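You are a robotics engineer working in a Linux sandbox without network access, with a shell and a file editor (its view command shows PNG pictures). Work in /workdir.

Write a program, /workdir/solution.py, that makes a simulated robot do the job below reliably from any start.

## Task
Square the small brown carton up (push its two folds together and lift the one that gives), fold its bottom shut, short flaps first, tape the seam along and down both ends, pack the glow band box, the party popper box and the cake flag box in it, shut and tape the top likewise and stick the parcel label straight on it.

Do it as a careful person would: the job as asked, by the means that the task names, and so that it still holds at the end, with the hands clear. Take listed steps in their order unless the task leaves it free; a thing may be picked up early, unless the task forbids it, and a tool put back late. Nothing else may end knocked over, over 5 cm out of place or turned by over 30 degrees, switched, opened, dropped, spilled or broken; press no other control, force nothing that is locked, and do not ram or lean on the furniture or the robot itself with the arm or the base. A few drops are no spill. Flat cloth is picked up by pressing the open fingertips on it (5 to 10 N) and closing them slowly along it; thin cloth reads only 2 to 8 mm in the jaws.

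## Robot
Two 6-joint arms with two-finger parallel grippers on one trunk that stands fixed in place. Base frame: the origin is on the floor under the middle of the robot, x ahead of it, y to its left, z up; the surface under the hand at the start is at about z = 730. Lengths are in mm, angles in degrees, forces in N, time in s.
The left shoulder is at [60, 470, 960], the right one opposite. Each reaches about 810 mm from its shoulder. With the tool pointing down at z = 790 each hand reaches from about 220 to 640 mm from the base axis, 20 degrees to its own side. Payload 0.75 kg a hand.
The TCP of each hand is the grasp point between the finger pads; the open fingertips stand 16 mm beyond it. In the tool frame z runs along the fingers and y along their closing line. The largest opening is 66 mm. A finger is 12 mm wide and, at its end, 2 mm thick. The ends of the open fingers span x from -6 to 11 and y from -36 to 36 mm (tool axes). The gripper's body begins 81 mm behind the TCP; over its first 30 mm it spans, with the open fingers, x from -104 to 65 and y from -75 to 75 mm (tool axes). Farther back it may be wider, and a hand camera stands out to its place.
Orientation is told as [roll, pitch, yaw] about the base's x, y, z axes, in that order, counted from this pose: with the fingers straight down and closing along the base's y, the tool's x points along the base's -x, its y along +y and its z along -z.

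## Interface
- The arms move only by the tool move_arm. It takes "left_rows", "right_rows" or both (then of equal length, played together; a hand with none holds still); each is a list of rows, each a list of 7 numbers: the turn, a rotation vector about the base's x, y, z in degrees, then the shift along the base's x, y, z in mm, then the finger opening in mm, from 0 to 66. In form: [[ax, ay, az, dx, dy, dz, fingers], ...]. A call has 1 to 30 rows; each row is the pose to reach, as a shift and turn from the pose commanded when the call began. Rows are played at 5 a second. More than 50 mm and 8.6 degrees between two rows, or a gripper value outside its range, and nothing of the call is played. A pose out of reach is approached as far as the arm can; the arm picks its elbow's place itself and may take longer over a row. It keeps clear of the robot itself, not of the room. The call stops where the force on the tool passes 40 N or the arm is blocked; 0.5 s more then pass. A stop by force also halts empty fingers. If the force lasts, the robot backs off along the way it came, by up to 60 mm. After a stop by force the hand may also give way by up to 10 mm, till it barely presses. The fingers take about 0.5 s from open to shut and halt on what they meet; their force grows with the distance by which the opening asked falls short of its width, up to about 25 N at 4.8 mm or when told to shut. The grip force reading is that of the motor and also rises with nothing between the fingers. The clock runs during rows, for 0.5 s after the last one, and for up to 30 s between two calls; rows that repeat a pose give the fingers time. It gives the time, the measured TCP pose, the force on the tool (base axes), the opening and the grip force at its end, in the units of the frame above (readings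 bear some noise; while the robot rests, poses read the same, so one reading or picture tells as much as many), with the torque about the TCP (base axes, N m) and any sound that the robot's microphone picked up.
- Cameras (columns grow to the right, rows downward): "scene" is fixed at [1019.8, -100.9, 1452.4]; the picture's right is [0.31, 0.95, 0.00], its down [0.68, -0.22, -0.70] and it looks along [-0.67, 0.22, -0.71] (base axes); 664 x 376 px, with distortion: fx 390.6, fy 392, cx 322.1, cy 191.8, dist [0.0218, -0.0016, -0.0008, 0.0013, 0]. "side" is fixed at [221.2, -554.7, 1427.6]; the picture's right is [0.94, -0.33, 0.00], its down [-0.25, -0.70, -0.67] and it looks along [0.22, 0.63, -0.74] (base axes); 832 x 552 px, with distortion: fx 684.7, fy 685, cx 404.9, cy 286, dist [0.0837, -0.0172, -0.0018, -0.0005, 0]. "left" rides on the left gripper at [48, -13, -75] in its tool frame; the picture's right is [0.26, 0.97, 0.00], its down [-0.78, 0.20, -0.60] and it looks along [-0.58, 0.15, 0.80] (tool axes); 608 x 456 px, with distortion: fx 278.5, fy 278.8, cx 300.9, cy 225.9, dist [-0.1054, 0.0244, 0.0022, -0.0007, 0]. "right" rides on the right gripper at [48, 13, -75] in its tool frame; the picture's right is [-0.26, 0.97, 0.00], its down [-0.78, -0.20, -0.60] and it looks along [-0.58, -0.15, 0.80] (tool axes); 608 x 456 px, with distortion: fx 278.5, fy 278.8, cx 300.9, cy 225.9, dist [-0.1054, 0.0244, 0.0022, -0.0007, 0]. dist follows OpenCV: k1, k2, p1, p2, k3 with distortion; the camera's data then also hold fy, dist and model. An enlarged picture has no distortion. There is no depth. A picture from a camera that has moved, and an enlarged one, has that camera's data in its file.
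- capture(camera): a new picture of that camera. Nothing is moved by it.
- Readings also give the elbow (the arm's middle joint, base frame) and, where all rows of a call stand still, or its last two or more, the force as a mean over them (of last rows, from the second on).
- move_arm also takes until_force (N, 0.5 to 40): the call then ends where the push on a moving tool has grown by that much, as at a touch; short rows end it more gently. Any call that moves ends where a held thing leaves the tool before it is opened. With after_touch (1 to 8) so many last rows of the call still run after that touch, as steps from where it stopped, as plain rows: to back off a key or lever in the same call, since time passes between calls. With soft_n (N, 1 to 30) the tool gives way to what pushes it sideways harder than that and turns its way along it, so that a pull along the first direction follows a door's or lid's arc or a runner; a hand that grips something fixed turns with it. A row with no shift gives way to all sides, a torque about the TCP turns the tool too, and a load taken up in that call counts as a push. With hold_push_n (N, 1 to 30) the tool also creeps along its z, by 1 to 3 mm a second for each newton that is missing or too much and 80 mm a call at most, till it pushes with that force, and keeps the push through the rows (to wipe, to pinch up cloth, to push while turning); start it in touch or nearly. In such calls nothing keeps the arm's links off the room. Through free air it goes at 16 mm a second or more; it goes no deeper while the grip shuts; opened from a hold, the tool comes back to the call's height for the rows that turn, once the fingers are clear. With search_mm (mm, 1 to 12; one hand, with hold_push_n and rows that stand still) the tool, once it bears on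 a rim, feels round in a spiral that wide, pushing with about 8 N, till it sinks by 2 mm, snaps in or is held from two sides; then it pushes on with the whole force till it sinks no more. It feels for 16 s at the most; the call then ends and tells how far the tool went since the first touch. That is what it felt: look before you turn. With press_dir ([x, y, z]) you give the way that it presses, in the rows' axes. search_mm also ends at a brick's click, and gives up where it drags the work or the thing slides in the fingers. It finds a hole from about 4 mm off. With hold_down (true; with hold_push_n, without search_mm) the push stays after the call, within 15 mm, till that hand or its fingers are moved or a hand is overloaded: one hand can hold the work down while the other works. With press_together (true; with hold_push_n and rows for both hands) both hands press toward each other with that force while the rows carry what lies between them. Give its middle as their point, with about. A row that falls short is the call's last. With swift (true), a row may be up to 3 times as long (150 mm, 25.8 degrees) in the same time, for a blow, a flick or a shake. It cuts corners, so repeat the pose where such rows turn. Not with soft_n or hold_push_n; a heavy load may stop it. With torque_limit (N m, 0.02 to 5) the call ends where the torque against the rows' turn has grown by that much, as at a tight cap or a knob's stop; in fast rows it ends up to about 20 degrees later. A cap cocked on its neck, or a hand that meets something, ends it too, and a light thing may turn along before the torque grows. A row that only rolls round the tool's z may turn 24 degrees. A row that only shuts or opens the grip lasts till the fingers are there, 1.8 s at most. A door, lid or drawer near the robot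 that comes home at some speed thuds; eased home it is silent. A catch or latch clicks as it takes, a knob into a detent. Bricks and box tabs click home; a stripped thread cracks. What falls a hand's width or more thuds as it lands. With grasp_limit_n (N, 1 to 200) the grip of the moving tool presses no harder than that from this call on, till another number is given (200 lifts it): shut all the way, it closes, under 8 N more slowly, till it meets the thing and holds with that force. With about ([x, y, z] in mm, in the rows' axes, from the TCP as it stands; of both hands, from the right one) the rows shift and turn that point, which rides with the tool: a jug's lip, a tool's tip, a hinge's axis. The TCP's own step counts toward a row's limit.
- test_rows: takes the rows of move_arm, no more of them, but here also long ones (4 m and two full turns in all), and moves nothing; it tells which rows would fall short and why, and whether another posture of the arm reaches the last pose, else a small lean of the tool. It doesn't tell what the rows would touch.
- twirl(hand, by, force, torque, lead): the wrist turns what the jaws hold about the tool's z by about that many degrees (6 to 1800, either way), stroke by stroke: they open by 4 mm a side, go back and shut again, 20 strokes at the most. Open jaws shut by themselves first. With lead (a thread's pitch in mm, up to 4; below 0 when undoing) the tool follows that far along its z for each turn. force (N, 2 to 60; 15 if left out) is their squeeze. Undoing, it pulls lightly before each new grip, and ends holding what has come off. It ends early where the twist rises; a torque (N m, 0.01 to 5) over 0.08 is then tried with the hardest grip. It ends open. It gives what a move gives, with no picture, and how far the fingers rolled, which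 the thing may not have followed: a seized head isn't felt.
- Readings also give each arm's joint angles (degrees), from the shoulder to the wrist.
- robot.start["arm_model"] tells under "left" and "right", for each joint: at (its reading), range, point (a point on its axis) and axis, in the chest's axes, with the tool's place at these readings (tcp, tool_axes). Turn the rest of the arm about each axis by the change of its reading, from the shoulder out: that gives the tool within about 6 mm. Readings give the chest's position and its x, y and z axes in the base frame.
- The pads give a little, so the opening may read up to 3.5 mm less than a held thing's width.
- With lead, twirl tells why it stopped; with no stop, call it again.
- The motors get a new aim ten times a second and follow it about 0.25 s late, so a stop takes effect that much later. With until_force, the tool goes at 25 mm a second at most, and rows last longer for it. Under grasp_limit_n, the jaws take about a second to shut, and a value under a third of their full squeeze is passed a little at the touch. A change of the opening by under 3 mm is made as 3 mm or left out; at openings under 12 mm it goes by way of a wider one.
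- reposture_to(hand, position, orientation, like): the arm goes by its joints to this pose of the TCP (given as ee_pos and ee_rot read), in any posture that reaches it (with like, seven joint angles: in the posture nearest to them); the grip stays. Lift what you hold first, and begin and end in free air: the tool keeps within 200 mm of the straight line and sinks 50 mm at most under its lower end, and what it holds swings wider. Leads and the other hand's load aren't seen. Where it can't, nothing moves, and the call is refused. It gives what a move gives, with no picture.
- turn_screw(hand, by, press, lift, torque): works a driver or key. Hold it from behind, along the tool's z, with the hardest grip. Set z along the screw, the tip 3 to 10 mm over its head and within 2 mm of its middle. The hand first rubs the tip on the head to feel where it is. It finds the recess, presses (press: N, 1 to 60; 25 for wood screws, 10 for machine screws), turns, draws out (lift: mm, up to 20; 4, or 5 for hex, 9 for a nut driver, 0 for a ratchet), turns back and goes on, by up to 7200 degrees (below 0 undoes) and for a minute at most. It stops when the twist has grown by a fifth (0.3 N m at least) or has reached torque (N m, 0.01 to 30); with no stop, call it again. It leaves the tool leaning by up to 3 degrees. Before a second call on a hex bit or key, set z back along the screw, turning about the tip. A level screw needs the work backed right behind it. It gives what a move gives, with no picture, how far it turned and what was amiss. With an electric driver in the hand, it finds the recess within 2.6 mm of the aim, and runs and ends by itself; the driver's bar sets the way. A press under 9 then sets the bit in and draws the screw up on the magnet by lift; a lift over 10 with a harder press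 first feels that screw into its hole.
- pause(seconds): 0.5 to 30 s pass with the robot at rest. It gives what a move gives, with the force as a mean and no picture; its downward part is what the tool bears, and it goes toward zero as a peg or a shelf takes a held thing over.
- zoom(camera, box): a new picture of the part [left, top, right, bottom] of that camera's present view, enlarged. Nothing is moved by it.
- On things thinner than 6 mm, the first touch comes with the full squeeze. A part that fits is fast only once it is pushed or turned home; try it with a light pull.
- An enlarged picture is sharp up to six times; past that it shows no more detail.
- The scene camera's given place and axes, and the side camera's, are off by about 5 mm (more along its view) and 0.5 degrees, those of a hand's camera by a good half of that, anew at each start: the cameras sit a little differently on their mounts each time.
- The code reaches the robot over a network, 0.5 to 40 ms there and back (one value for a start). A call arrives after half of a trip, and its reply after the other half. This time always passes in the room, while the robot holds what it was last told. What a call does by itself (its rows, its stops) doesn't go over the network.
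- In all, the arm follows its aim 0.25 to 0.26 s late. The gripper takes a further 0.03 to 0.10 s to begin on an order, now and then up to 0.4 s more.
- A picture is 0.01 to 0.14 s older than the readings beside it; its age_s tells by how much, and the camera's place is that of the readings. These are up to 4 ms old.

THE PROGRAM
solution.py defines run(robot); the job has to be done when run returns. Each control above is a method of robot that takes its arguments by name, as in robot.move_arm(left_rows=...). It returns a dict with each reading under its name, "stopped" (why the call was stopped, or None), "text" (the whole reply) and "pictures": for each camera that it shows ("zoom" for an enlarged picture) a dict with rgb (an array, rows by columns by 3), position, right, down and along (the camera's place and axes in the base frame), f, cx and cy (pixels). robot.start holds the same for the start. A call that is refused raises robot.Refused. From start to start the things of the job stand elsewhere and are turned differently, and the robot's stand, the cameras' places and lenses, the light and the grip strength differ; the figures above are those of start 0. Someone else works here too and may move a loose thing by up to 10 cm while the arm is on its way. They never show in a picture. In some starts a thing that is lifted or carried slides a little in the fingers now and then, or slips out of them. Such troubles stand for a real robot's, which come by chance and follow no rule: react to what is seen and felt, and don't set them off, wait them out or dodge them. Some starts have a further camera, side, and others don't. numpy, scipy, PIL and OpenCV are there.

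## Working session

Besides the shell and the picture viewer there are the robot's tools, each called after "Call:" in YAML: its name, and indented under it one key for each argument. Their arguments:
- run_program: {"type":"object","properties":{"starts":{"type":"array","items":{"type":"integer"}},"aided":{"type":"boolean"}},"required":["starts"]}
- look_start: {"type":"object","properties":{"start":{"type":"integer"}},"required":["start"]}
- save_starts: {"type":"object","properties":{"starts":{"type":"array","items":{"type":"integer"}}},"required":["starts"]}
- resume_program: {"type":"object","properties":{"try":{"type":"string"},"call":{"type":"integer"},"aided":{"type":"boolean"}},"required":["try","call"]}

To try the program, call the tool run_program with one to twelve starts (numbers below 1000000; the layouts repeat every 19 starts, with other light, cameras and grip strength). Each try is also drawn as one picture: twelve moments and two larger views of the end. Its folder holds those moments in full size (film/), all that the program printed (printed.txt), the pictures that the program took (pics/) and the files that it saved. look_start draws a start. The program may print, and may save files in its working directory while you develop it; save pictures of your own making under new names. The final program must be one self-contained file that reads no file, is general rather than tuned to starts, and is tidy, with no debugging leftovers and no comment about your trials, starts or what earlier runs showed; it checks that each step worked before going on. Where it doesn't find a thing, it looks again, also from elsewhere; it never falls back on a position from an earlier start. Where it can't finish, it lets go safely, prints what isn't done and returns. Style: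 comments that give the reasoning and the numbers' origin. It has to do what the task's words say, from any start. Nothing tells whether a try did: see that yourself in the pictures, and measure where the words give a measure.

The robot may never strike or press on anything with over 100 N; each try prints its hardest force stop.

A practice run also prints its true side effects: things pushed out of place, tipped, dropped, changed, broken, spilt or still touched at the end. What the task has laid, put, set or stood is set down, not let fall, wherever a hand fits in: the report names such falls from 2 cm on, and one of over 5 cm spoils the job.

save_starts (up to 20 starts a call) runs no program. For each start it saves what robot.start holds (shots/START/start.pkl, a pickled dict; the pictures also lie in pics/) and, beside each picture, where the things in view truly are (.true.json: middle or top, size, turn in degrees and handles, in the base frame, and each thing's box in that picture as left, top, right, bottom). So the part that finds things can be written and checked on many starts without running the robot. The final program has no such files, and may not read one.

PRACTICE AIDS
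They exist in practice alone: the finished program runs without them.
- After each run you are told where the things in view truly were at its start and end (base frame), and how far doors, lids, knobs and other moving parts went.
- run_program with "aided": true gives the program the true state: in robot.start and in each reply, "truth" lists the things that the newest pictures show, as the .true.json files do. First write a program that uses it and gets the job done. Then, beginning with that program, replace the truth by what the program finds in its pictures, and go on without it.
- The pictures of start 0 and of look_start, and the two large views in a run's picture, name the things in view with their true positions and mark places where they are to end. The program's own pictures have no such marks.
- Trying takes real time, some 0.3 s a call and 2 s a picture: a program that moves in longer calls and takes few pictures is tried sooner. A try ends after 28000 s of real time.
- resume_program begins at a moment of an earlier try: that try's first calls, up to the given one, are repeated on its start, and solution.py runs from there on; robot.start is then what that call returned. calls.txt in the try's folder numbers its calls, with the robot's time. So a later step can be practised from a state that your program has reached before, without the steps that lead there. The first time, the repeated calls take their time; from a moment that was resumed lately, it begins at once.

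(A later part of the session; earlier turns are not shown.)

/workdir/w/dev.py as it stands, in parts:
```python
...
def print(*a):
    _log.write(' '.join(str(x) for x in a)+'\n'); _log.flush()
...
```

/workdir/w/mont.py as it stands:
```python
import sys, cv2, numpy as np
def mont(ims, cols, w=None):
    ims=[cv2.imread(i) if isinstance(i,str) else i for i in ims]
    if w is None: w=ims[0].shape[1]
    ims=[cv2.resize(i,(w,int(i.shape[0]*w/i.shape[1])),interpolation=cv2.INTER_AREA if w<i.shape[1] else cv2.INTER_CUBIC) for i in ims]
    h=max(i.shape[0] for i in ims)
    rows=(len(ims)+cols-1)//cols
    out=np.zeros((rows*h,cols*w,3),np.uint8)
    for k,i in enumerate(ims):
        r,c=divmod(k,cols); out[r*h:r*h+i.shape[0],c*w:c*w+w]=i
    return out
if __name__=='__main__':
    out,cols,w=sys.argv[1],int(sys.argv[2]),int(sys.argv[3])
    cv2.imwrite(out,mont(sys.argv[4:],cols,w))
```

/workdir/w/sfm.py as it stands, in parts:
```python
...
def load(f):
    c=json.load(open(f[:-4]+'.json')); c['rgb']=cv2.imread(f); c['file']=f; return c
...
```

```bash
cd /workdir && cat w/dev.py w/gl.py w/pk.py w/e37.py w/mk.sh w/last.sh
```

```text
import pickle, os, sys, json, copy, time
_log=open('log.txt','w') if os.getcwd().startswith('/workdir/runs') else sys.stdout
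def print(*a):
    _log.write(' '.join(str(x) for x in a)+'\n'); _log.flush()
def F(v,n=1): return np.round(np.asarray(v,float),n).tolist()
CAL0={'right':dict(off=np.array([0.33,0.25,-0.48,-2.8,0.79,-1.61]),dt=np.array([.75,-.17,-1.75]),dr=np.array([-.12,.15,0])),
      'left':dict(off=np.array([-.36,-.09,-.24,1.88,-1.42,-.19]),dt=np.array([2.26,-1.6,-2.97]),dr=np.array([-.07,.25,0]))}
def project_(cam,P):
    P=np.atleast_2d(P)-np.array(cam['position']); z=P@np.array(cam['along']); x=P@np.array(cam['right'])/z; y=P@np.array(cam['down'])/z
    if 'dist' in cam:
        k1,k2,p1,p2,k3=cam['dist']; r=x*x+y*y; d=1+k1*r+k2*r*r+k3*r**3
        x,y=x*d+2*p1*x*y+p2*(r+2*x*x),y*d+p1*(r+2*y*y)+2*p2*x*y
    return np.column_stack([cam['f']*x+cam['cx'],cam.get('fy',cam['f'])*y+cam['cy']])
class Dev(Arms):
    def __init__(s,robot,resume=None,cal=CAL0):
        s.n=0; s.tr={}; s.hist={}; s.reads={}; s.mem={}; s.cams=dict(robot.start['pictures'])
        super().__init__(robot)
        if cal:
            s.offset={h:cal[h]['off'] for h in HANDS}
            for h in HANDS: s.adopt(h)
        if resume:
            d=pickle.load(open(f'/workdir/runs/{resume[0]}/state.pkl','rb')); s.n=resume[1]; s.cams=d['cams']
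            s.__dict__.update(copy.deepcopy(d['hist'][s.n])); s.hist={k:v for k,v in d['hist'].items() if k<=s.n}
            s.push={h:np.r_[v,np.zeros(6-len(v))] for h,v in s.push.items()}
        s.note(robot.start)
    def note(s,r):
        for t in r.get('truth',[]): s.tr[t['name'].replace('small brown ','')]=t
    def save(s):
        s.hist[s.n]=copy.deepcopy({k:getattr(s,k) for k in('aim','push','sent','sense','trim','grip','offset','mem','tr')})
        s.reads[s.n]={h:(s.joints(h),s.last[h+'_contact_force'],s.last[h+'_moment']) for h in HANDS}; pickle.dump(dict(hist=s.hist,cams=s.cams,reads=s.reads),open('state.pkl','wb'))
    def call(s,name,**a):
        r=getattr(s.robot,name)(**a); s.n+=1; s.note(r)
        if name not in('capture','zoom'):
            s.last=r
            if r['stopped']: print(f'#{s.n} STOPPED',r['stopped'])
            for l in r['text'].split('\n'):
                if 'ound' in l or 'hear' in l: print(f'#{s.n} SOUND',l[:200])
        s.save(); return r
    def jump_joints(s,h,q): super().jump_joints(h,q); s.save()
    def play(s,rows,**k): r=super().play(rows,**k); s.save(); return r
    def show(s,tag='',hs=HANDS):
        L=s.last
        for h in hs:
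            p,R=s.pose(h); pc,Rc=s.goal(h)
            print(f"#{s.n} {tag} {h[0]} p={F(p,0)} e={F(p-pc)} er={norm(rotvec(R@Rc.T)):.1f} F={F(L[h+'_contact_force'],0)} w={L[h+'_width']} q345={[int(v) for v in s.joints(h)[3:]]}".replace('.0,',',').replace('.0]',']').replace(', ',','))
    def cap(s,c): return s.call('capture',camera=c)['pictures'][c]
    def see(s,c,P,r):
        cam=s.cams[c]; u=project_(cam,P)[0]; k=r*cam['f']/((np.array(P)-cam['position'])@cam['along']); H,W=cam['rgb'].shape[:2]
        return s.call('zoom',camera=c,box=[int(v) for v in(max(0,u[0]-k),max(0,u[1]-k*H/W),min(W,u[0]+k),min(H,u[1]+k*H/W))])['pictures']['zoom']
    def wait(s,t): s.call('pause',seconds=t)
    def state(s,tag=''):
        t=s.tr; c=t['carton']; nm=lambda k:''.join(w[0] for w in k.split()[1:]).upper().replace('WALL','W')
        print(f"#{s.n} {tag} carton {F(c['centre'],0)} yaw {c['yaw']} tilt {c['tilt']}",' '.join(f"{nm(k)}={v['now']:.0f}" for k,v in sorted(t.items()) if 'now' in v and (abs(v['now'])>=.5) and k not in('carton back wall',)))
def tip(P,R,at=(0,0,16)): return np.array(P,float)-R@np.array(at,float),R
ROLLER=vec(141.5,-50.5,0)
def inhand(beta=48,o=(53,-13,39)):
    c,s=cos(beta),sin(beta); return vec(*o),np.array([[c,0,s],[0,-1,0],[s,0,-c]]).T
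def gunR(az,al):
    d=heading(az); x=-(cos(al)*d+sin(al)*Z); y=-sin(al)*d+cos(al)*Z
    return np.column_stack([x,y,np.cross(x,y)])
def guntool(P,az,al,ih):
    o,Q=ih; R=gunR(az,al)@Q.T; return np.array(P,float)-R@(o+Q@ROLLER),R
def roller(b,ih):
    o,Q=ih; p,R=b.pose('right'); return p+R@(o+Q@ROLLER)
def gunstate(b,tag=''):
    t=b.tr['red tape gun']; p,R=b.pose('right'); d=R.T@(np.array(t['centre'])-t['handles'][0])
    print(f'#{b.n}',tag,'gun c',F(R.T@(t['centre']-p)),'h',F(R.T@(t['handles'][0]-p)),'beta',F(atan2(d[2],d[0])),'yw',F(atan2(-d[1],np.hypot(d[0],d[2]))),'yaw',t['yaw'],'tilt',t['tilt'],'w',b.width('right'))
def take_gun(b,G,yaw):
    h='right'; A=Rz(yaw); P=G+A@vec(-56,-18,-5); R=A@DOWN@Rz(-179.9)
    b.jump(h,P+150*Z,A@DOWN@Rz(-90)); b.go(h,None,R,twist=8); b.go(h,P+35*Z,g=50); b.go(h,P,step=10); b.settle(h)
    b.go(h,g=0); b.go(h); b.show('shut',[h])
    N=G+A@vec(150,-18,-29)
    b.move([{h:(N+A@Ry(a)@A.T@(P-N)+10*Z,)} for a in(10,20,30,40,55,70)],step=12); b.shift(h,vec(-40,0,50))
    b.cap('right'); gunstate(b,'lifted')
def gunat(P,az,al,ih,f=(0,0,0)):
    p,R=guntool(P,az,al,ih); o,Q=ih
    return {'right':(p,R,0,wrench(np.array(f,float),P-p)+wrench(3.5*Z,R@(o+Q@vec(35,-5,0))))}
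def pry(b):
    t_=b.tr['red tape gun']; p,R=b.pose('right'); d=R.T@(np.array(t_['centre'])-t_['handles'][0]); return f"yw {atan2(-d[1],np.hypot(d[0],d[2]))-10.3:.1f} beta {atan2(d[2],d[0]):.1f} w {b.width('right')} c {F(R.T@(t_['centre']-p),0)}"
def carton(b):
    t=b.tr['carton']; az=t['yaw']%180; v=heading(az-90); c=vec(*t['centre']); return c+76.7*v*(1 if abs(wrap(t['yaw']-az))>90 else -1),az
def looker(b):
    def look(c,az):
        if not b.last['text']: return c,az
        t=b.tr['carton']; a=az+wrap(t['yaw']-az,180); c1=vec(*t['centre']); v=heading(a-90); c1=c1+76.7*v*np.sign((c-c1)@v); print('   look',F(c1-c),a-az); return c1,a
    return look
SIDE={'left':1,'right':-1}
BOX={'glow band box':(180,36,36),'party popper box':(110,52,42),'cake flag box':(95,50,32)}
def spread(b,c,az):
    u=heading(az); v=heading(az-90)
    def at(out,z): return {h:(*tip(c+s*out*v+z*Z,lean(az+90+90*s,30),(2,0,16)),0) for h,s in SIDE.items()}
    b.move([at(58,150)],step=30); b.move([at(60,100)],step=15); b.move([at(75,100),at(100,98)],step=6); b.move([at(60,100),at(60,150)],step=15)
def pack(b,h,name,B,yaw,c,az,along,across,tilt,pitch,off,st):
    """off: the box's middle lies this far ahead of the TCP (toward the D405)"""
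    L,W,H=BOX[name]; u=heading(az); v=heading(az-90)
    Rin=turn(-u*tilt)@lean(az+90+90*SIDE[h],pitch); qin=inverse(h,c+170*Z,Rin)
    opts=[(y,inverse(h,B+20*Z,lean(y,pitch))) for y in(yaw,yaw+180)]
    y,q=min((o for o in opts if margin(o[1])>5),key=lambda o:abs(o[1][5]-qin[5]))
    R=lean(y,pitch); P=B+(H/2-1)*Z-off*heading(y); K=R.T@(B-P)
    b.jump(h,P+110*Z,R); b.go(h,P+28*Z,g=W+10); b.settle(h); b.go(h,P,step=8); b.go(h,g=0,grasp_limit_n=12); b.go(h); b.show('grip',[h])
    b.go(h,P+190*Z,step=20); st('lifted')
    low=737.5+1.5+W/2*abs(sin(tilt))+H/2*cos(tilt)
    at=lambda a,z,g=None:{h:(*tip(np.r_[(c+a*u+across*v)[:2],z],Rin,K),g)}
    a0=np.clip(along,L/2-95,95-L/2)
    b.swing(h,inverse(h,*at(a0,low+182)[h][:2])); b.move([at(a0,low+55)],step=15); b.move([at(along,low+50),at(along,low)],step=8); b.settle(h); st('in'); b.show('in',[h])
    b.move([at(along,low,W+8)]); b.move([at(along,low+25),at(a0,low+35)],step=10); b.move([at(a0,low+165)],step=20); b.shift(h,vec(0,SIDE[h]*200,0)); st('out')
def run(robot):
    b=Dev(robot,resume=('066_start0',279)); c=vec(343,7,782); az=90; look=looker(b)
    def st(t): b.see('scene',c+40*Z,330); b.state(t); print('   ',*[(F(b.tr[k]['centre'],0),b.tr[k]['yaw'],b.tr[k]['tilt']) for k in BOX])
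    b.move([{h:(b.goal(h)[0]+vec(-20,s*30,25),) for h,s in SIDE.items()}])
    spread(b,c,az); b.move([{h:(b.goal(h)[0]+vec(0,s*200,30),) for h,s in SIDE.items()}]); st('spread'); c,az=look(c,az)
    pack(b,'right','glow band box',vec(407,-245,757),-5,c,az,0,44,20,10,0,st); c,az=look(c,az)
    pack(b,'left','party popper box',vec(438,362,760),-93,c,az,53,-23,-10,4,-28,st); c,az=look(c,az)
    pack(b,'left','cake flag box',vec(353,366,755),-93,c,az,-60,-23,-10,20,30,st)
    b.cap('side')
#!/bin/sh
cd /workdir; cat w/core.py w/dev.py $(for f in "$@"; do echo w/$f.py; done) > solution.py; python3 -c "import ast;ast.parse(open('solution.py').read())"
[ -n "$NODRY" ] || python3 w/dry.py ${START:-0}
#!/bin/bash
# usage: w/last.sh [cols] [width] [pattern] : montage of the newest run's pictures
d=$(ls -d runs/*/ | sort | tail -1); python3 w/mont.py w/m1.png ${1:-3} ${2:-600} $(ls $d/pics/*.png | grep -v '/000_' | grep -E "${3:-.}"); echo $d; ls $d/pics/*.png | grep -v '/000_' | grep -E "${3:-.}" | xargs -n1 basename | tr '\n' ' '
```

```bash
cd /workdir && for f in e11 e13 e15 rl fl sh tp e35 e36 col dry; do echo "### $f"; cat w/$f.py; done
```

```text
### e11
def drag(b,C0,az0,C1,az1):
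    def at(k,z):
        az=az0+k*(az1-az0); u=heading(az); C=C0+k*(C1-C0)
        return {'left':(*tip(C+60*u+(9+z)*Z,lean(az+180,0)),50),'right':(*tip(C-190*u+(13+z)*Z,lean(az,0)),50)}
    for h in HANDS: b.jump(h,*at(0,100)[h][:2])
    b.move([at(0,20)]); b.move([at(0,-8)],step=10); b.show('press')
    b.move([at(k,-8) for k in(.25,.5,.75,1)],step=10); b.show('dragged'); b.move([at(1,50)]); b.cap('scene'); b.state()
def run(robot):
    b=Dev(robot); drag(b,vec(415,80,730),69,vec(390,105,730),90)
    t=b.tr['carton']; az=t['yaw']+180; u=heading(az); B0=vec(*t['centre'][:2],730)+110*u; T=(-5,0,16)
    def st(t): b.see('scene',vec(400,0,800),300); b.state(t); b.show(t)
    def at(a,sq,lift=0,back=0):
        B=B0+np.interp(a,[15,70],[0,-100])*u
        ll=np.interp(a,[35,100],[20,62]); lr=np.interp(a,[20,80],[16,55])
        C=B-220*u+150*(-cos(a)*u+sin(a)*Z)+3.5*Z-3.5*sin(a)*u
        d=np.interp(a,[15,45,90],[4,22,45]); f=min(107-lr,max(a,1))if 107-lr<a else 107-lr
        C=C+d*(cos(f)*u-sin(f)*Z)
        return {'left':(*tip(B+(5+lift+np.interp(a,[35,100],[0,12]))*Z+(3.5*sin(a)-sq*.55)*u,lean(az+180,ll),T),50),'right':(*tip(C+lift*Z+(sq*.45-back)*u,lean(az,lr),T),50)}
    b.move([at(2,-24,45)]); b.move([at(2,-24,15)]); b.move([at(2,-24,1),at(2,0)],step=5); st('touch')
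    b.move([at(2,30)],step=4); st('sq')
    for a,s in((7,30),(9,36),(14,34),(20,25)): b.move([at(a,s)],step=4); st(a)
    if b.tr['carton right wall']['now']<10: return
    b.move([at(a,s) for a,s in((25,15),(30,10),(35,6),(40,4),(45,2))],step=8); st(45)
    b.move([at(a,0) for a in(50,55,60,65,70)],step=8); st(70)
    b.move([at(a,0) for a in(75,80,85,90)],step=8); st(90)
    for k in(15,30,45): b.move([at(90,0,0,k)],step=8); b.wait(2); st(f'back{k}')
### e13
def run(robot):
    b=Dev(robot,resume=('019_start0',7)); T=(-5,0,16); ll,lr,zr=20,22,7.3
    t=b.tr['carton']; az=t['yaw']+180; u=heading(az); B0=vec(*t['centre'][:2],730)+110*u; dz={h:0 for h in HANDS}
    def st(t): b.see('scene',vec(400,0,800),300); b.state(t); b.show(t)
    def at(a,gap,f=0,zl=0,zr=zr,back=0):
        B=B0+np.interp(a,[15,75],[0,-100])*u; l=np.interp(a,[45,100],[ll,60]); w=-cos(a)*u+sin(a)*Z
        C=B-220*u+150*w+(zr-5.2)*Z; d=min(a,45)
        return {'left':(*tip(B+(gap+3.5*sin(a))*u+(12*sin(l)+zl+dz['left'])*Z,lean(az+180,l),T),50,-f*cos(d)*u),'right':(*tip(C-(gap+back)*u+dz['right']*Z,lean(az,lr),T),50,f*(cos(d)*u-sin(d)*Z))}
    b.move([at(2,12,0,26,30)]); b.move([at(2,12,0,-3,12*sin(lr)-3)],step=8)
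    dz={h:b.error(h)[2]-3 for h in HANDS}; print('dz',F(list(dz.values())))
    b.move([at(2,16,0,4,zr+4),at(2,7,0,.3)],step=5); b.settle(*HANDS)
    b.move([at(2,-2,3,.3)],step=3); b.show('touch')
    b.move([at(2,-2,16,.3),at(7,-2,20,.3)],step=3); st(6)
    b.move([at(a,-2,f,.3) for a,f in((10,20),(15,20),(20,19))],step=5); st(20)
    if b.tr['carton right wall']['now']<10: return
    b.move([at(a,-2,f,1) for a,f in((25,18),(30,17),(35,15),(40,13),(45,12))],step=8); st(45)
    b.move([at(a,-2,10,1) for a in(50,55,60,65,70)],step=8); st(70)
    b.move([at(a,-2,8,1) for a in(75,80,85,90)],step=8); st(90)
    for a in(80,70,60): b.move([{'right':(at(90,-2,0,1)['right'][0]+150*(-cos(a)*u+(sin(a)-1)*Z),None,None,0*u)}],step=8); b.wait(2); st(f'back{a}')
### e15
def run(robot):
    b=Dev(robot,resume=('022_start0',24)); u=heading(88); p,R=b.goal('right'); T=vec(-5,0,16); P=p+R@T-150*Z
    def at(a,f,th,l=22,up=0): return {'right':(*tip(P+150*(-cos(a)*u+sin(a)*Z)+up*Z,lean(88,l),T),None,f*(sin(th)*u-cos(th)*Z))}
    def st(t): b.see('scene',vec(400,60,800),200); b.state(t); b.show(t,['right'])
    b.move([at(95,10,30),at(104,20,5)],step=8); st(104)
    L=b.goal('left')[0]; b.go('left',L+15*u+10*Z,push=0*u,step=8); b.go('left',L+130*u+130*Z); st('left gone')
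    for a,f in((108,20),(112,19),(118,17),(126,14),(134,12),(140,10)):
        b.move([at(a,f,0,22-(a-104)*.5)],step=5); st(a)
        if b.tr['carton right wall']['now']<95: return
    b.move([at(a,f,0,l) for a,f,l in((130,7,9),(120,6,14),(110,5,18),(100,3,20),(92,1,22))],step=8); st(92)
    b.move([at(85,0,0,up=15)],step=8); st('off'); b.wait(20); st('wait')
### rl
SIDE={'left':1,'right':-1}
def roll(b,c0,az0,c1,az1,off,th=10,f=14,top=915,st=None):
    """c0,c1: wall middles at start/end; off: clamp offset (x,z) at start"""
    def at(c,az,rho,gap,f=0,up=0):
        u=heading(az); M=Rz(az-90)@Ry(rho); out={}
        for h,s in SIDE.items():
            R=M@Ry(-45)@lean(-90*s,90-th)
            out[h]=(*tip(c+M@vec(off[0],s*(113.7+gap),off[1])+up*Z,R,(-4,0,16)),50,-s*f*u)
        return out
    up=lambda c:vec(c[0],c[1],top)
    for h in HANDS: b.jump(h,*at(c0,az0,0,50,0,130)[h][:2],flipped=True)
    b.move([at(c0,az0,0,25,0,60),at(c0,az0,0,15)]); b.settle(*HANDS); b.move([at(c0,az0,0,0,f)],step=4); st('clamp')
    b.move([at(up(c0),az0,0,0,f)],step=20); st('up')
    b.move([at(up(c0+(c1-c0)*k),az0+(az1-az0)*k,90*k,0,f) for k in np.linspace(0,1,15)[1:]],step=20); st('rolled')
    b.move([at(c1+15*Z,az1,90,0,f)],step=20); b.move([at(c1-2*Z,az1,90,0,f)],step=4); st('down')
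    b.move([at(c1-2*Z,az1,90,0,0),at(c1,az1,90,15)],step=5); b.move([at(c1,az1,90,45,0,40),at(c1,az1,90,50,0,150)]); st('off')
def right_up(b,c0,az0,c1,az1,st):
    def at(c,az,rho,g,back=0):
        M=Rz(az-90)@Ry(rho); R=M@lean(0,59)
        return {h:(c+M@vec(-110,s*111.7,20)+back*(-R[:,2] if rho==0 else Z),R,g) for h,s in SIDE.items()}
    for h in HANDS: p,R,g=at(c0,az0,0,40,55)[h]; b.jump(h,p+110*Z,R)
    b.move([at(c0,az0,0,40,50)],step=25); b.move([at(c0,az0,0,40)],step=10); b.settle(*HANDS); st('at')
    b.move([at(c0,az0,0,0)]); b.move([at(c0,az0,0,0)]); st('grip')
    mid=lambda k:np.r_[(c0+k*(c1-c0))[:2],TABLE+18+78.5*cos(90*k)+52*sin(90*k)]
    b.move([at(mid(k),az0+k*(az1-az0),90*k,0) for k in np.linspace(0,1,13)],step=15); st('rolled')
    b.move([at(c1-1*Z,az1,90,0)],step=5); b.move([at(c1-1*Z,az1,90,40)]); b.move([at(c1,az1,90,40,35)],step=15); st('off')
### fl
def fold_short(b,c,az,st):
    u=heading(az); v=heading(az-90); H=c[2]+46.2
    def at(a,r,out=0,up=0,l=15):
        W={}
        for h,s in SIDE.items():
            R=tool(-s*sin(l)*u-cos(l)*Z,u)      # D405 on the far side
            P=vec(c[0],c[1],H)+s*u*(111.7+out-r*sin(a)+1.75*cos(a))+Z*(up+r*cos(a)+1.75*sin(a))
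            W[h]=(*tip(P,R,(0,-s*35,16)),66)
        return W
    for h in HANDS: b.jump(h,*at(0,55,25,70)[h][:2])
    b.move([at(0,55,25,70),at(0,55,15)]); b.settle(*HANDS)
    for A in((0,15,30),(45,60),(75,90),(105,120),(135,)):
        b.move([at(a,np.interp(a,[0,60],[55,38]),l=np.interp(a,[60,135],[15,22])) for a in A],step=8); st(A[-1])
    b.move([at(a,38,l=20) for a in(120,100,80,60)]+[at(30,70,20,60)],step=15); st('off')
def swivel(b,c0,az0,c1,az1,st,h='right'):
    def at(k,up,g):
        az=az0+k*(az1-az0); c=c0+k*(c1-c0); v=heading(az-90)
        u=heading(az); return {h:(c-76.7*v-45*u+(126-24+up)*Z,tool(sin(25)*u-cos(25)*Z,-v),g)}
    b.jump(h,*at(0,80,50)[h][:2]); b.move([at(0,50,50),at(0,0,50)],step=20); b.move([at(0,0,0)]); b.move([at(0,0,0)]); st('grip')
    b.move([at(k,3,0) for k in np.linspace(0,1,9)],step=15,twist=4); b.move([at(1,-1,0)]); b.settle(h); b.move([at(1,-1,40)]); b.move([at(1,60,40)]); st('turned')
def fold_long(b,c,az,st):
    v=heading(az-90); H=c[2]+50.3
    def at(a,r,out=0,up=0,f=0):
        W={}; l=np.interp(a,[30,80],[24,28])
        for h,s in SIDE.items():
            R=tool(-s*sin(l)*v-cos(l)*Z,v); n=s*v*cos(a)+Z*sin(a)
            P=vec(c[0],c[1],H)+s*v*(76.7+out-r*sin(a))+Z*(up+r*cos(a))+1.75*n
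            W[h]=(*tip(P,R,(0,-s*35,16)),66,-f*n)
        return W
    for h in HANDS: b.jump(h,*at(0,55,25,50)[h][:2])
    b.move([at(0,55,25,50),at(0,55,15)]); b.settle(*HANDS)
    for A in((0,10,20),(30,),(45,60),(75,90)):
        b.move([at(a,np.interp(a,[0,60],[55,48]),f=np.interp(a,[0,40,90],[2,7,14])) for a in A],step=6); st(A[-1])
        if b.last['stopped']: return
    b.move([at(90,48,f=22)]); st('press')
    b.move([at(a,48) for a in(80,60,40)]+[at(20,70,30,30)],step=15); st('off')
### sh
SIDE={'left':1,'right':-1}
def handR(h,az,lam,th,far=False):
    s=SIDE[h]; w=heading(az-90)*(1 if far else -1)      # outward across the long flap
    R=turn(np.cross(w,Z)*th)@lean(az+90+90*s,lam); return s,w,R,np.sign(R[:,1]@w)
def shut(b,c,az,st,look):
    u=heading(az); H=vec(c[0],c[1],c[2]+50.3)
    def edge(h,sa,up=0,out=0,f=0,th=0,fl=0,over=None):
        s,w,R,o=handR(h,az,56,th); n=w*cos(th)+Z*sin(th); P=H+s*u*(110+out)+(up-1)*Z+w*(76.7-sa)
        g=66 if over is None else min(66,(H+76.7*w-P)@n+1.75-12-over); K=vec(15.2,-o*(g/2+12),-17)
        return {h:(P-R@K,R,g,wrench(-f*Z,R@K)+wrench(-fl*n,R@vec(0,o*g/2,0)))}
    both=lambda *a,**k:{**edge('left',*a,**k),**edge('right',*a,**k)}
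    def withdraw(h):
        p,R=b.goal(h); g=b.grip[h]; p=p+8*Z
        b.move([{h:(p-3*Z,R,g+12,np.zeros(3))},{h:(p-65*R[:,2],R,g+16)}],step=10)
    for h in HANDS: b.jump(h,*edge(h,52,90,70)[h][:2])
    b.move([both(54,46,50),both(54,46,3)],step=15); b.move([both(74,44)]); b.settle(*HANDS)
    b.move([both(74,10,f=3),both(74,0,f=7),both(74,0,f=13)],step=6)
    b.move([both(74,f=13,th=a,fl=np.interp(a,[0,40],[1,3]),over=np.interp(a,[0,40,62],[0,5,10])) for a in(10,20,30,40,50,56,62)],step=6,twist=4); st('tilted')
    withdraw('right'); st('right out')
    c,az=look(); u=heading(az); H=vec(c[0],c[1],c[2]+50.3)
    def press(a,r,f=0,up=0):
        s,w,R,o=handR('right',az,22,(a-90)*.6); n=w*cos(a)+Z*sin(a)
        return {'right':(*tip(H-35*u+w*(76.7-r*sin(a))+Z*(r*cos(a)+up)+1.75*n,R,(7,0,16)),0,-f*unit(n+Z))}
    b.go('right',b.goal('right')[0]+70*Z); b.move([press(55,52,up=60),press(55,52,up=10)],step=25); b.move([press(60,52,3),press(72,52,7)],step=5); st('over')
    withdraw('left'); st('left out')
    b.move([press(80,52,10),press(90,52,20)],step=5); st('near 90')
    def far(a,f=0,out=0,up=0):
        s,w,R,o=handR('left',az,35,0,True); n=w*cos(a)+Z*sin(a); r=np.interp(a,[0,90],[55,43])
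        return {'left':(*tip(H+80*u+w*(76.7-r*sin(a))+Z*(r*cos(a)+up)+(1.75+out)*n,R,(7,o*33,16)),66,-f*n)}
    b.go('left',b.goal('left')[0]+70*Z); b.move([far(0,0,20,60),far(0,0,15)],step=25)
    b.move([far(a,np.interp(a,[0,40,90],[1,6,14])) for a in range(0,91,10)],step=6); st('far 90')
    hold=lambda l:{'left':(*tip(H+80*u+1.7*Z,lean(az+180,l),(7,0,16)),66,-20*Z)}
    b.move([hold(35),press(90,52),press(90,52,up=20)],step=8); b.shift('right',-100*u+100*Z); b.move([hold(22)]); st('held')
### tp
SIDE={'left':1,'right':-1}
def gun_arc(G,yaw):
    A=Rz(yaw); P=G+A@vec(-56,-18,-5); N=G+A@vec(150,-18,-29)
    return P,A@DOWN@Rz(-179.9),lambda a:N+A@Ry(a)@A.T@(P-N)
def put_gun(b,G,yaw,st):
    h='right'; P,R,arc=gun_arc(G,yaw); top=arc(55)+vec(-30,0,80); q=inverse(h,top,R)
    b.swing(h,np.r_[q[:5],b.aim[h][5]],q); st('above')
    b.move([{h:(arc(55)+25*Z,)}]+[{h:(arc(a),)} for a in(50,40,30)],step=12); st('30')
    b.move([{h:(arc(a),)} for a in(20,10,0)],step=10); b.settle(h); st('down')
    b.go(h,g=50); b.go(h,P+120*Z); st('off')
def spin(b,c,az,c1,az1,st,look):
    """turn the carton anticlockwise from az to az1 with clamps whose axis stays within 45..135"""
    def at(cc,n,out,f=0,up=0):
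        W={}
        for h,s in SIDE.items():
            o=s*heading(n); R=tool(-sin(33)*o-cos(33)*Z,heading(n)); K=vec(1,s*33,16)
            W[h]=(*tip(cc+out*o+(32+up)*Z,R,K),66,wrench(-f*o,R@K))
        return W
    while az1-az>4:
        k=int(np.ceil((42-az)/90)); n=az+90*k; half=113.5 if k%2==0 else 78.5; by=min(135-n,az1-az)
        b.move([at(c,n,half+15,0,40)],step=30); b.move([at(c,n,half+12)],step=20); b.move([at(c,n,half,7)],step=6)
        b.move([at(c+t*(c1-c),n+t*by,half,7) for t in np.linspace(0,1,10)],step=20,twist=5); c=c1; n+=by
        b.move([at(c,n,half),at(c,n,half+10)],step=8); b.move([at(c,n,half+8,0,40)],step=25); az+=by; st(az); c,az=look(c,az)
def hold(b,c,az):
    u=heading(az); at=lambda up,f:{'left':(*tip(c+80*u+(52+up)*Z,lean(az+180,20),(7,0,16)),66,-f*Z)}
    b.move([at(50,0),at(12,0)],step=30); b.move([at(0,5),at(0,20)],step=6)
def unhold(b):
    b.move([{'left':(b.goal('left')[0]+3*Z,None,66,np.zeros(3))}],step=6); b.shift('left',60*Z)
def strip(b,c,az,st):
    h='right'; u=heading(az); b.ih=ih=inhand(52,(51,-17,51)); T=c+(52.5+12)*Z; E=c+52.5*Z-113.5*u
    at=lambda P,al,f=(0,0,0):gunat(P,min(az+180,268),al,ih,f)
    b.go(h,vec(400,-380,1020)); q=inverse(h,*at(T-130*u+50*Z,15)[h][:2])
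    b.swing(h,np.r_[b.aim[h][:5],q[5]],q); b.move([at(T+15*u+20*Z,15)],step=25); st('near')
    b.move([at(T+15*u,15),at(T+15*u-22*Z,15,-7*Z)],step=4); st('down')
    b.move([at(T-104*u-22*Z,15,-7*Z)],step=6); st('-100')
    b.move([at(T-112*u-10*Z,15,-6*Z),at(E-25*u+5*Z,12),at(E-25*u-14*Z,5)],step=4,twist=3); st('corner')
    W=E-12*u
    for i in range(5):
        b.move([at(W-14*Z,5,8*u)],step=3); e=(roller(b,ih)-W)@u; print('e',e); W=W+e*u
        if abs(e)<1.5: break
    b.move([at(W-56*Z,5,8*u)],step=4); st('wall')
    b.move([at(W-20*u-56*Z,5),at(W-110*u-30*Z,10)],step=8); st('off'); b.shift(h,40*u+90*Z)
### e35
def run(robot):
    b=Dev(robot,resume=('063_start0',213)); c=vec(355,-2,856); az=83
    h='right'; u=heading(az); b.ih=ih=inhand(52,(51,-17,51)); T=c+(52.5+12)*Z; E=c+52.5*Z-113.5*u
    at=lambda P,al,f=(0,0,0):gunat(P,min(az+180,268),al,ih,f)
    def st(t): 
        b.see('scene',c-50*heading(az)+30*Z,180); q=b.joints(h); print(f'#{b.n}',t,pry(b),'z',F(roller(b,ih)[2]-T[2]),'dq',F(b.sent[h]-b.reading(h)),'M',b.last['right_moment'])
    d=24
    b.move([at(T+15*u,15),at(T+15*u-d*Z,15,-7*Z)],step=4); st('down')
    for s in(-25,-65,-104): b.move([at(T+s*u-d*Z,15,-7*Z)],step=6); st(s)
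    b.move([at(T-112*u-10*Z,15,-6*Z),at(E-25*u+5*Z,12),at(E-25*u-14*Z,5)],step=4,twist=3); st('corner')
    W=E-12*u
    for i in range(3):
        b.move([at(W-14*Z,5,8*u)],step=3); e=(roller(b,ih)-W)@u; print('e',e); W=W+e*u
        if abs(e)<1.5: break
    b.move([at(W-56*Z,5,8*u)],step=4); st('wall')
    b.move([at(W-20*u-56*Z,5),at(W-110*u-30*Z,10)],step=8); st('off'); b.shift(h,40*u+90*Z)
    put_gun(b,vec(450,-370,768),-5,lambda t:0); unhold(b); b.see('side',c,200); b.state()
### e36
def run(robot):
    b=Dev(robot,resume=('065_start0',262))
    def st(t): b.cap('scene'); b.state(t); b.show(t)
    right_up(b,vec(466,8,808.5),92,vec(345,0,782),90,st); b.cap('side')
### col
def grid(xs,ys,zs,r): return [(x,y,z,r) for x in xs for y in ys for z in zs]
def hand_balls(g):
    B=grid((-13,13),np.linspace(-61,61,7),(-84,),16)+grid((-66,-88),(-7,7),(-101,-119),16)+grid((60,),(-10,10),(-95,),12)+grid((38,),(0,),(-95,),14)+grid((-40,),(0,),(-115,),14)+grid((0,),(0,),(-120,-150,-180,-200),36)
    for s in(-1,1):
        for z,w,t in((12,4,3),(0,7,4),(-15,10,6),(-32,13,9),(-52,17,10)): B+=grid((1-w,1+w),(s*(g/2+t),),(z,),t)
    return np.array(B,float)
GUN=np.array([(x,-19,0,15) for x in range(-140,-20,20)]+[(38+36*cos(a),4+36*sin(a),z,18) for a in range(0,360,30) for z in(-10,10)]+[(143,-58,z,12) for z in(-17,0,17)]+[(110,-40,-20,12),(80,-35,-20,12)],float)
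def balls(h,q,g,ih=None):
    e,w,p,R=links(h,q); B=hand_balls(g)
    if ih is not None: B=np.vstack([B,np.c_[ih[0]+GUN[:,:3]@ih[1].T,GUN[:,3]]])
    A=np.c_[p+B[:,:3]@R.T,B[:,3]]
    return np.vstack([A,[(*(e+t*(w-e)),36) for t in np.linspace(0,1,9)]])
def apart(A,B): return float((np.linalg.norm(A[:,None,:3]-B[None,:,:3],axis=2)-A[:,None,3]-B[None,:,3]).min())
def off_box(A,c,yaw,half):
    d=np.abs((A[:,:3]-c)@Rz(yaw))-half
    return float((np.linalg.norm(np.maximum(d,0),axis=1)+np.minimum(d.max(1),0)-A[:,3]).min())
### dry
"""kinematic dry run of solution.py: python3 w/dry.py [start]"""
import sys,pickle,os,json,glob,numpy as np,traceback
os.chdir('/tmp'); src=open('/workdir/solution.py').read(); G={}; exec(compile(src,'solution.py','exec'),G)
exec(open('/workdir/w/col.py').read(),G)
from scipy.spatial.transform import Rotation as Ro
n=int(sys.argv[1]) if len(sys.argv)>1 else 0
sys.path.insert(0,'/workdir/w'); import lay
class R:
    class Refused(Exception): pass
    def __init__(s):
        s.start=pickle.load(open(f'/workdir/shots/{n}/start.pkl','rb')); s.start['truth']=[dict(t) for t in lay.things(n).values()]
        s.q={h:np.delete(np.array(s.start[h+'_joint angles'],float),2) for h in G['HANDS']}; s.w={h:66 for h in s.q}; s.calls=0; s.sing={}
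    def rep(s):
        r=dict(s.start,stopped=None,text='',truth=[]); s.calls+=1
        for h,q in s.q.items():
            if s.b is not None: q=s.b.aim[h]-s.b.offset[h]
            p,T=G['forward'](h,q); r.update({h+'_ee_pos':p,h+'_ee_rot':Ro.from_matrix(T@G['DOWN']).as_euler('xyz',degrees=True),h+'_joint angles':np.insert(q,2,0),h+'_width':round(s.b.grip[h],1)})
        return r
    def move_arm(s,**k): return s.rep()
    pause=move_arm
    def reposture_to(s,hand,like,**k): s.b.aim[hand]=np.delete(like,2)+s.b.offset[hand]; return s.rep()
    def capture(s,camera): return s.rep()
    def zoom(s,camera,box): r=s.rep(); r['pictures']={'zoom':s.start['pictures'][camera]}; return r
r=R(); A=G['Arms']; init=A.__init__; play=A.play; quiet=len(sys.argv)<3
def i2(self,*a,**k): r.b=self; init(self,*a,**k)
def p2(self,rows,**k):
    for h in rows[0]:
        Q=np.array([x[h][0] for x in rows]); m=np.abs(Q[:,4]).min(); mg=min(G['margin'](q) for q in Q)
        d=max(G['norm'](G['links'](h,q)[1]-G['shoulder'](h)) for q in Q)
        if m<18 or mg<5 or d>572: print(f'  call {getattr(self,"n",0)+1} {h}: |q4| {m:.0f} margin {mg:.0f} dist {d:.0f}',np.round(Q[-1]))
    worst={}
    for x in rows:
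        Bs={h:G['balls'](h,x[h][0] if h in x else self.aim[h],x[h][1] if h in x else self.grip[h],getattr(self,'ih',None) if h=='right' else None) for h in G['HANDS']}
        D={'hands':G['apart'](Bs['left'],Bs['right'])}
        for h in x:
            D[h+'-plate']=G['off_box'](Bs[h],np.array([40,0,800.]),0,np.array([150,620,33.]))
            D[h+'-pole']=G['off_box'](Bs[h],np.array([-235,0,1200.]),0,np.array([35,35,400.]))
        for n_,d in D.items(): worst[n_]=min(worst.get(n_,1e9),d)
    bad={n_:round(d) for n_,d in worst.items() if d<12}
    if bad: print(f'  call {getattr(self,"n",0)+1} close',bad)
    return play(self,rows,**k)
A.__init__=i2; A.play=p2
if quiet: G['print']=lambda *a:None
try: G['run'](r); print('dry ok',r.calls)
except Exception: print(''.join(traceback.format_exc().splitlines(True)[-9:]))
```

Call:
resume_program:
  try: "066_start0"
  call: 279
  aided: true

```text
start 0: the program ran to its end; ended at 548 s after 76 calls; force stops 0; side effects: none; picture: runs/067_start0/film.png
truly, at the start (base frame, mm): small brown carton middle [415.0, 80.0, 732.0], turned -111.0 degrees; glow band box middle [407.0, -246.0, 757.0], turned -5.0 degrees; small brown carton inside top [373.0, 96.0, 808.0], turned -111.0 degrees; party popper box middle [438.0, 362.0, 760.0], turned -93.0 degrees; cake flag box middle [353.0, 366.0, 755.0], turned -93.0 degrees; parcel label middle [553.0, 355.0, 814.0], turned -93.0 degrees; small brown carton back wall middle [361.0, -60.0, 741.0], turned to 178.0 degrees (shut 90.0, open 0.0); small brown carton right wall middle [348.0, -93.0, 734.0], turned to 2.0 degrees (shut 90.0, open 0.0); small brown carton back bottom flap middle [278.0, -28.0, 741.0], turned to 0.0 degrees (shut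 90.0, open 0.0); small brown carton back top flap middle [444.0, -92.0, 741.0], turned to 0.0 degrees (shut 90.0, open 0.0); small brown carton right bottom flap middle [269.0, -62.0, 734.0], turned to -0.0 degrees (shut 90.0, open 0.0); small brown carton right top flap middle [427.0, -124.0, 734.0], turned to -0.0 degrees (shut 90.0, open 0.0); order board middle [478.0, 360.0, 734.0], turned -93.0 degrees; label feeder middle [579.0, 354.0, 776.0], turned -93.0 degrees; yellow birthday t-shirt middle [400.0, 619.0, 758.0], its own corners (two of the hem, then the upper outer ends) [[337.0, 637.0, 732.0], [366.0, 550.0, 732.0], [396.0, 523.0, 731.0], [356.0, 701.0, 731.0]], the middle of its top edge [500.0, 598.0, 732.0], 20% lying open; small brown carton front bottom flap middle [332.0, 112.0, 732.0], turned to 0.0 degrees (shut 90.0, open 0.0)
truly, at the end (base frame, mm): small brown carton middle [252.0, 2.0, 782.0], turned 85.0 degrees; glow band box middle [406.0, -243.0, 757.0], turned -4.0 degrees; party popper box middle [309.0, 50.0, 758.0], turned -96.0 degrees; cake flag box middle [343.0, 369.0, 755.0], turned -96.0 degrees; parcel label middle [552.0, 355.0, 814.0], turned -93.0 degrees; small brown carton right top flap middle [338.0, 110.0, 867.0], turned to 0.8 degrees (shut 90.0, open 0.0); small brown carton left top flap middle [320.0, -113.0, 867.0], turned to -1.2 degrees (shut 90.0, open 0.0); small brown carton right wall middle [339.0, 110.0, 782.0], turned to 87.4 degrees (shut 90.0, open 0.0); small brown carton left wall middle [320.0, -113.0, 782.0], turned to 87.4 degrees (shut 90.0, open 0.0); small brown carton front top flap middle [247.0, 3.0, 871.0], turned to -8.9 degrees (shut 90.0, open 0.0); small brown carton back top flap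 middle [411.0, -5.0, 871.0], turned to -8.1 degrees (shut 90.0, open 0.0); small brown carton right bottom flap middle [337.0, 72.0, 736.0], turned to 89.9 degrees (shut 90.0, open 0.0); small brown carton back wall middle [406.0, -4.0, 782.0], turned to 92.6 degrees (shut 90.0, open 0.0); red tape gun middle [453.0, -369.0, 768.0], turned -6.0 degrees; tape gun board middle [459.0, -341.0, 734.0], turned -95.0 degrees; small brown carton front bottom flap middle [290.0, -1.0, 732.0], turned to 90.2 degrees (shut 90.0, open 0.0)
truly, parts that move: small brown carton back wall turns from 90 (shut) to 0 (open) degrees: 178 at the start, 92.6 to 178 on the way, 92.6 at the end; small brown carton right wall turns from 90 (shut) to 0 (open) degrees: 2 at the start, 2 to 87.4 on the way, 87.4 at the end; small brown carton back bottom flap turns from 90 (shut) to 0 (open) degrees: 0 at the start, 0 to 90.2 on the way, 90.2 at the end; small brown carton back top flap turns from 90 (shut) to 0 (open) degrees: 0 at the start, -23.4 to 0 on the way, -8.1 at the end; small brown carton right bottom flap turns from 90 (shut) to 0 (open) degrees: -0 at the start, -0 to 90 on the way, 89.9 at the end; small brown carton right top flap turns from 90 (shut) to 0 (open) degrees: -0 at the start, -1.6 to 0.8 on the way, 0.8 at the end; small brown carton front bottom flap turns from 90 (shut) to 0 (open) degrees: 0 at the start, 0 to 90.3 on the way, 90.2 at the end; small brown carton left wall turns from 90 (shut) to 0 (open) degrees: 87.4 at the start, 87.4 to 87.4 on the way, 87.4 at the end
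```

```bash
cd /workdir && cat runs/067_start0/log.txt | cut -c1-220; w/last.sh 4 450
```

```text
#286 spread carton [260.0, 5.0, 782.0] yaw 86.0 tilt 90 BBF=90 BTF=-8 FBF=90 FTF=-9 LBF=90 LTF=-1 LW=87 RBF=90 RTF=1 RW=87
    ([407.0, -245.0, 757.0], -5.0, 0) ([438.0, 362.0, 760.0], -93.0, 0) ([353.0, 366.0, 755.0], -93.0, 0)
   look [-6.5, -7.4, 0.0] -4.0
#294 grip r p=[407,-246,775] e=[0.3,-1,1] er=0.4 F=[4,2,7] w=35.0 q345=[-12,33,50]
#295 STOPPED stopped in row 6 (right hand): the held thing left the tool; the commanded pose is now the measured one
#297 lifted carton [260.0, 5.0, 782.0] yaw 86.0 tilt 90 BBF=90 BTF=-8 FBF=90 FTF=-9 LBF=90 LTF=-1 LW=87 RBF=90 RTF=1 RW=87
    ([406.0, -243.0, 757.0], -4.0, 0) ([438.0, 362.0, 760.0], -93.0, 0) ([353.0, 366.0, 755.0], -93.0, 0)
#304 in carton [265.0, 2.0, 782.0] yaw 87.0 tilt 90 BBF=90 BTF=-8 FBF=90 FTF=-9 LBF=90 LTF=-1 LW=87 RBF=90 RTF=1 RW=87
    ([406.0, -243.0, 757.0], -4.0, 0) ([438.0, 362.0, 760.0], -93.0, 0) ([353.0, 366.0, 755.0], -93.0, 0)
#304 in r p=[374,-6,776] e=[-0.4,-3.3,-2.4] er=0.6 F=[2,2,4] w=0.0 q345=[-21,39,-12]
#309 out carton [265.0, 2.0, 782.0] yaw 87.0 tilt 90 BBF=90 BTF=-8 FBF=90 FTF=-9 LBF=90 LTF=-1 LW=87 RBF=90 RTF=1 RW=87
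    ([406.0, -243.0, 757.0], -4.0, 0) ([438.0, 362.0, 760.0], -93.0, 0) ([353.0, 366.0, 755.0], -93.0, 0)
   look [5.1, -1.7, 0.0] 1.0
#317 grip l p=[437,334,780] e=[0.8,0.1,0.1] er=0.3 F=[3,-1,7] w=51.0 q345=[5,42,-79]
#319 lifted carton [265.0, 2.0, 782.0] yaw 87.0 tilt 90 BBF=90 BTF=-8 FBF=90 FTF=-9 LBF=90 LTF=-1 LW=87 RBF=90 RTF=1 RW=87
    ([406.0, -243.0, 757.0], -4.0, 0) ([435.0, 364.0, 952.0], -94.0, 1) ([353.0, 366.0, 755.0], -93.0, 0)
#326 in carton [261.0, 1.0, 782.0] yaw 88.0 tilt 90 BBF=90 BTF=-8 FBF=90 FTF=-9 LBF=90 LTF=-1 LW=87 RBF=90 RTF=1 RW=87
    ([406.0, -243.0, 757.0], -4.0, 0) ([317.0, 50.0, 766.0], -95.0, 10) ([353.0, 366.0, 755.0], -93.0, 0)
#326 in l p=[322,22,785] e=[-1.4,-1.9,1.3] er=0.3 F=[1,-3,2] w=51.0 q345=[11,66,-42]
#331 out carton [261.0, 1.0, 782.0] yaw 88.0 tilt 90 BBF=90 BTF=-8 FBF=90 FTF=-9 LBF=90 LTF=-1 LW=87 RBF=90 RTF=1 RW=87
    ([406.0, -243.0, 757.0], -4.0, 0) ([315.0, 50.0, 758.0], -95.0, 0) ([353.0, 366.0, 755.0], -93.0, 0)
   look [-3.9, 0.3, 0.0] 1.0
#339 grip l p=[370,396,783] e=[15.5,-0.3,12.5] er=3.7 F=[7,-0,26] w=55.5 q345=[38,33,-125]
#340 STOPPED stopped in row 3 (left hand): the held thing left the tool; the commanded pose is now the measured one
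#342 lifted carton [261.0, 1.0, 782.0] yaw 88.0 tilt 90 BBF=90 BTF=-8 FBF=90 FTF=-9 LBF=90 LTF=-1 LW=87 RBF=90 RTF=1 RW=87
    ([406.0, -243.0, 757.0], -4.0, 0) ([315.0, 50.0, 758.0], -95.0, 0) ([343.0, 369.0, 755.0], -96.0, 0)
#349 in carton [253.0, 2.0, 782.0] yaw 85.0 tilt 90 BBF=90 BTF=-8 FBF=90 FTF=-9 LBF=90 LTF=-1 LW=87 RBF=90 RTF=1 RW=87
    ([406.0, -243.0, 757.0], -4.0, 0) ([309.0, 50.0, 758.0], -96.0, 0) ([343.0, 369.0, 755.0], -96.0, 0)
#349 in l p=[316,-29,772] e=[-0.7,2.2,-2.3] er=0.9 F=[-2,3,3] w=0.0 q345=[25,51,-48]
#354 out carton [252.0, 2.0, 782.0] yaw 85.0 tilt 90 BBF=90 BTF=-8 FBF=90 FTF=-9 LBF=90 LTF=-1 LW=87 RBF=90 RTF=1 RW=87
    ([406.0, -243.0, 757.0], -4.0, 0) ([309.0, 50.0, 758.0], -96.0, 0) ([343.0, 369.0, 755.0], -96.0, 0)
runs/067_start0/
333_scene.png 340_zoom.png 352_zoom.png 359_zoom.png 364_zoom.png 375_zoom.png 382_zoom.png 388_zoom.png 399_zoom.png 407_zoom.png 412_zoom.png 413_side.png 
```

View /workdir/w/m1.png

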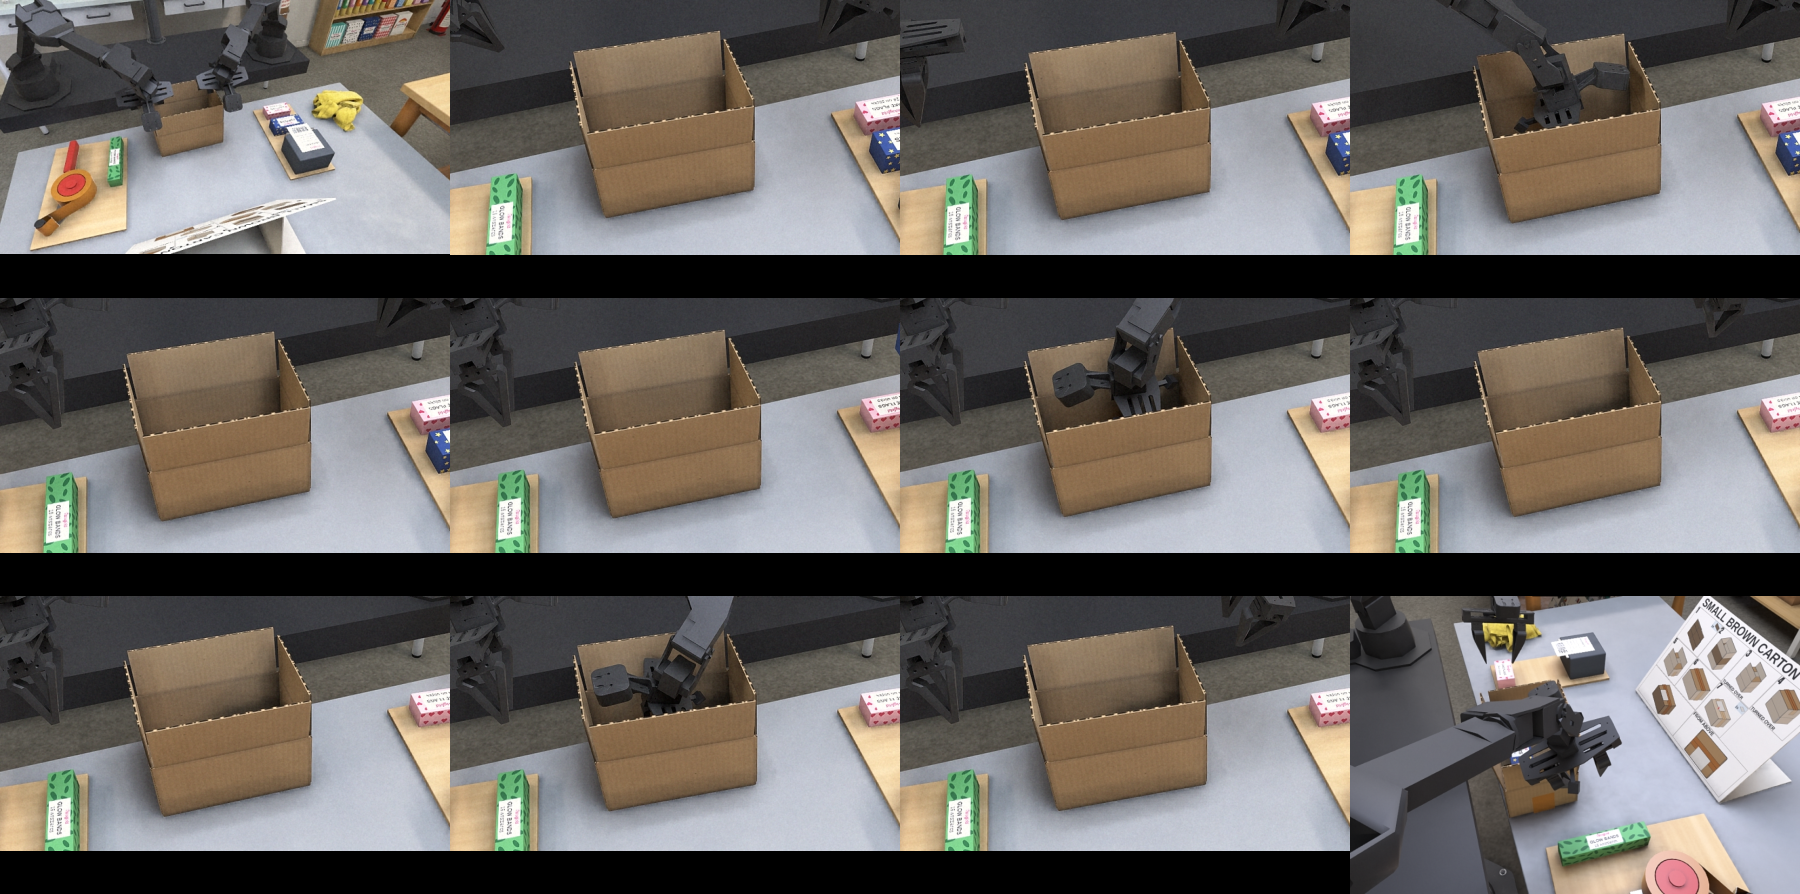

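```bash
cd /workdir && sed -n 286,345p runs/067_start0/calls.txt | cut -c1-200; cat runs/067_start0/printed.txt | tail -5; python3 - <<'E'
import json
for t in json.load(open('shots/0/pics/000_scene.true.json')) if False else []: print(t)
E
ls shots/0 shots/0/pics
```

```text
286 449.5 s zoom
287 451.7 s reposture_to
288 452.9 s move_arm
289 454.1 s move_arm
290 455.3 s move_arm
291 456.4 s move_arm
292 457.8 s move_arm
293 459.8 s move_arm
294 460.6 s move_arm
295 463.1 s move_arm
296 464.7 s move_arm
297 464.8 s zoom
298 468.9 s move_arm
299 471.3 s move_arm
300 473.5 s move_arm
301 474.7 s move_arm
302 475.9 s move_arm
303 477.1 s move_arm
304 477.2 s zoom
305 478.1 s move_arm
306 479.5 s move_arm
307 481.5 s move_arm
308 483.1 s move_arm
309 483.2 s zoom
310 484.5 s reposture_to
311 485.7 s move_arm
312 486.9 s move_arm
313 488.0 s move_arm
314 489.2 s move_arm
315 490.7 s move_arm
316 492.1 s move_arm
317 492.9 s move_arm
318 495.4 s move_arm
319 495.5 s zoom
320 498.5 s move_arm
321 500.9 s move_arm
322 503.3 s move_arm
323 504.5 s move_arm
324 505.6 s move_arm
325 506.9 s move_arm
326 506.9 s zoom
327 508.7 s move_arm
328 510.3 s move_arm
329 512.3 s move_arm
330 513.9 s move_arm
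331 514.0 s zoom
332 515.5 s reposture_to
333 516.7 s move_arm
334 518.0 s move_arm
335 519.1 s move_arm
336 520.3 s move_arm
337 521.7 s move_arm
338 524.1 s move_arm
339 524.9 s move_arm
340 526.8 s move_arm
341 529.1 s move_arm
342 529.3 s zoom
343 532.8 s move_arm
344 535.2 s move_arm
345 537.6 s move_arm
shots/0:
pics
start.pkl

shots/0/pics:
000_left.json
000_left.png
000_left.true.json
000_right.json
000_right.png
000_right.true.json
000_scene.json
000_scene.png
000_scene.true.json
000_side.json
000_side.png
000_side.true.json
```

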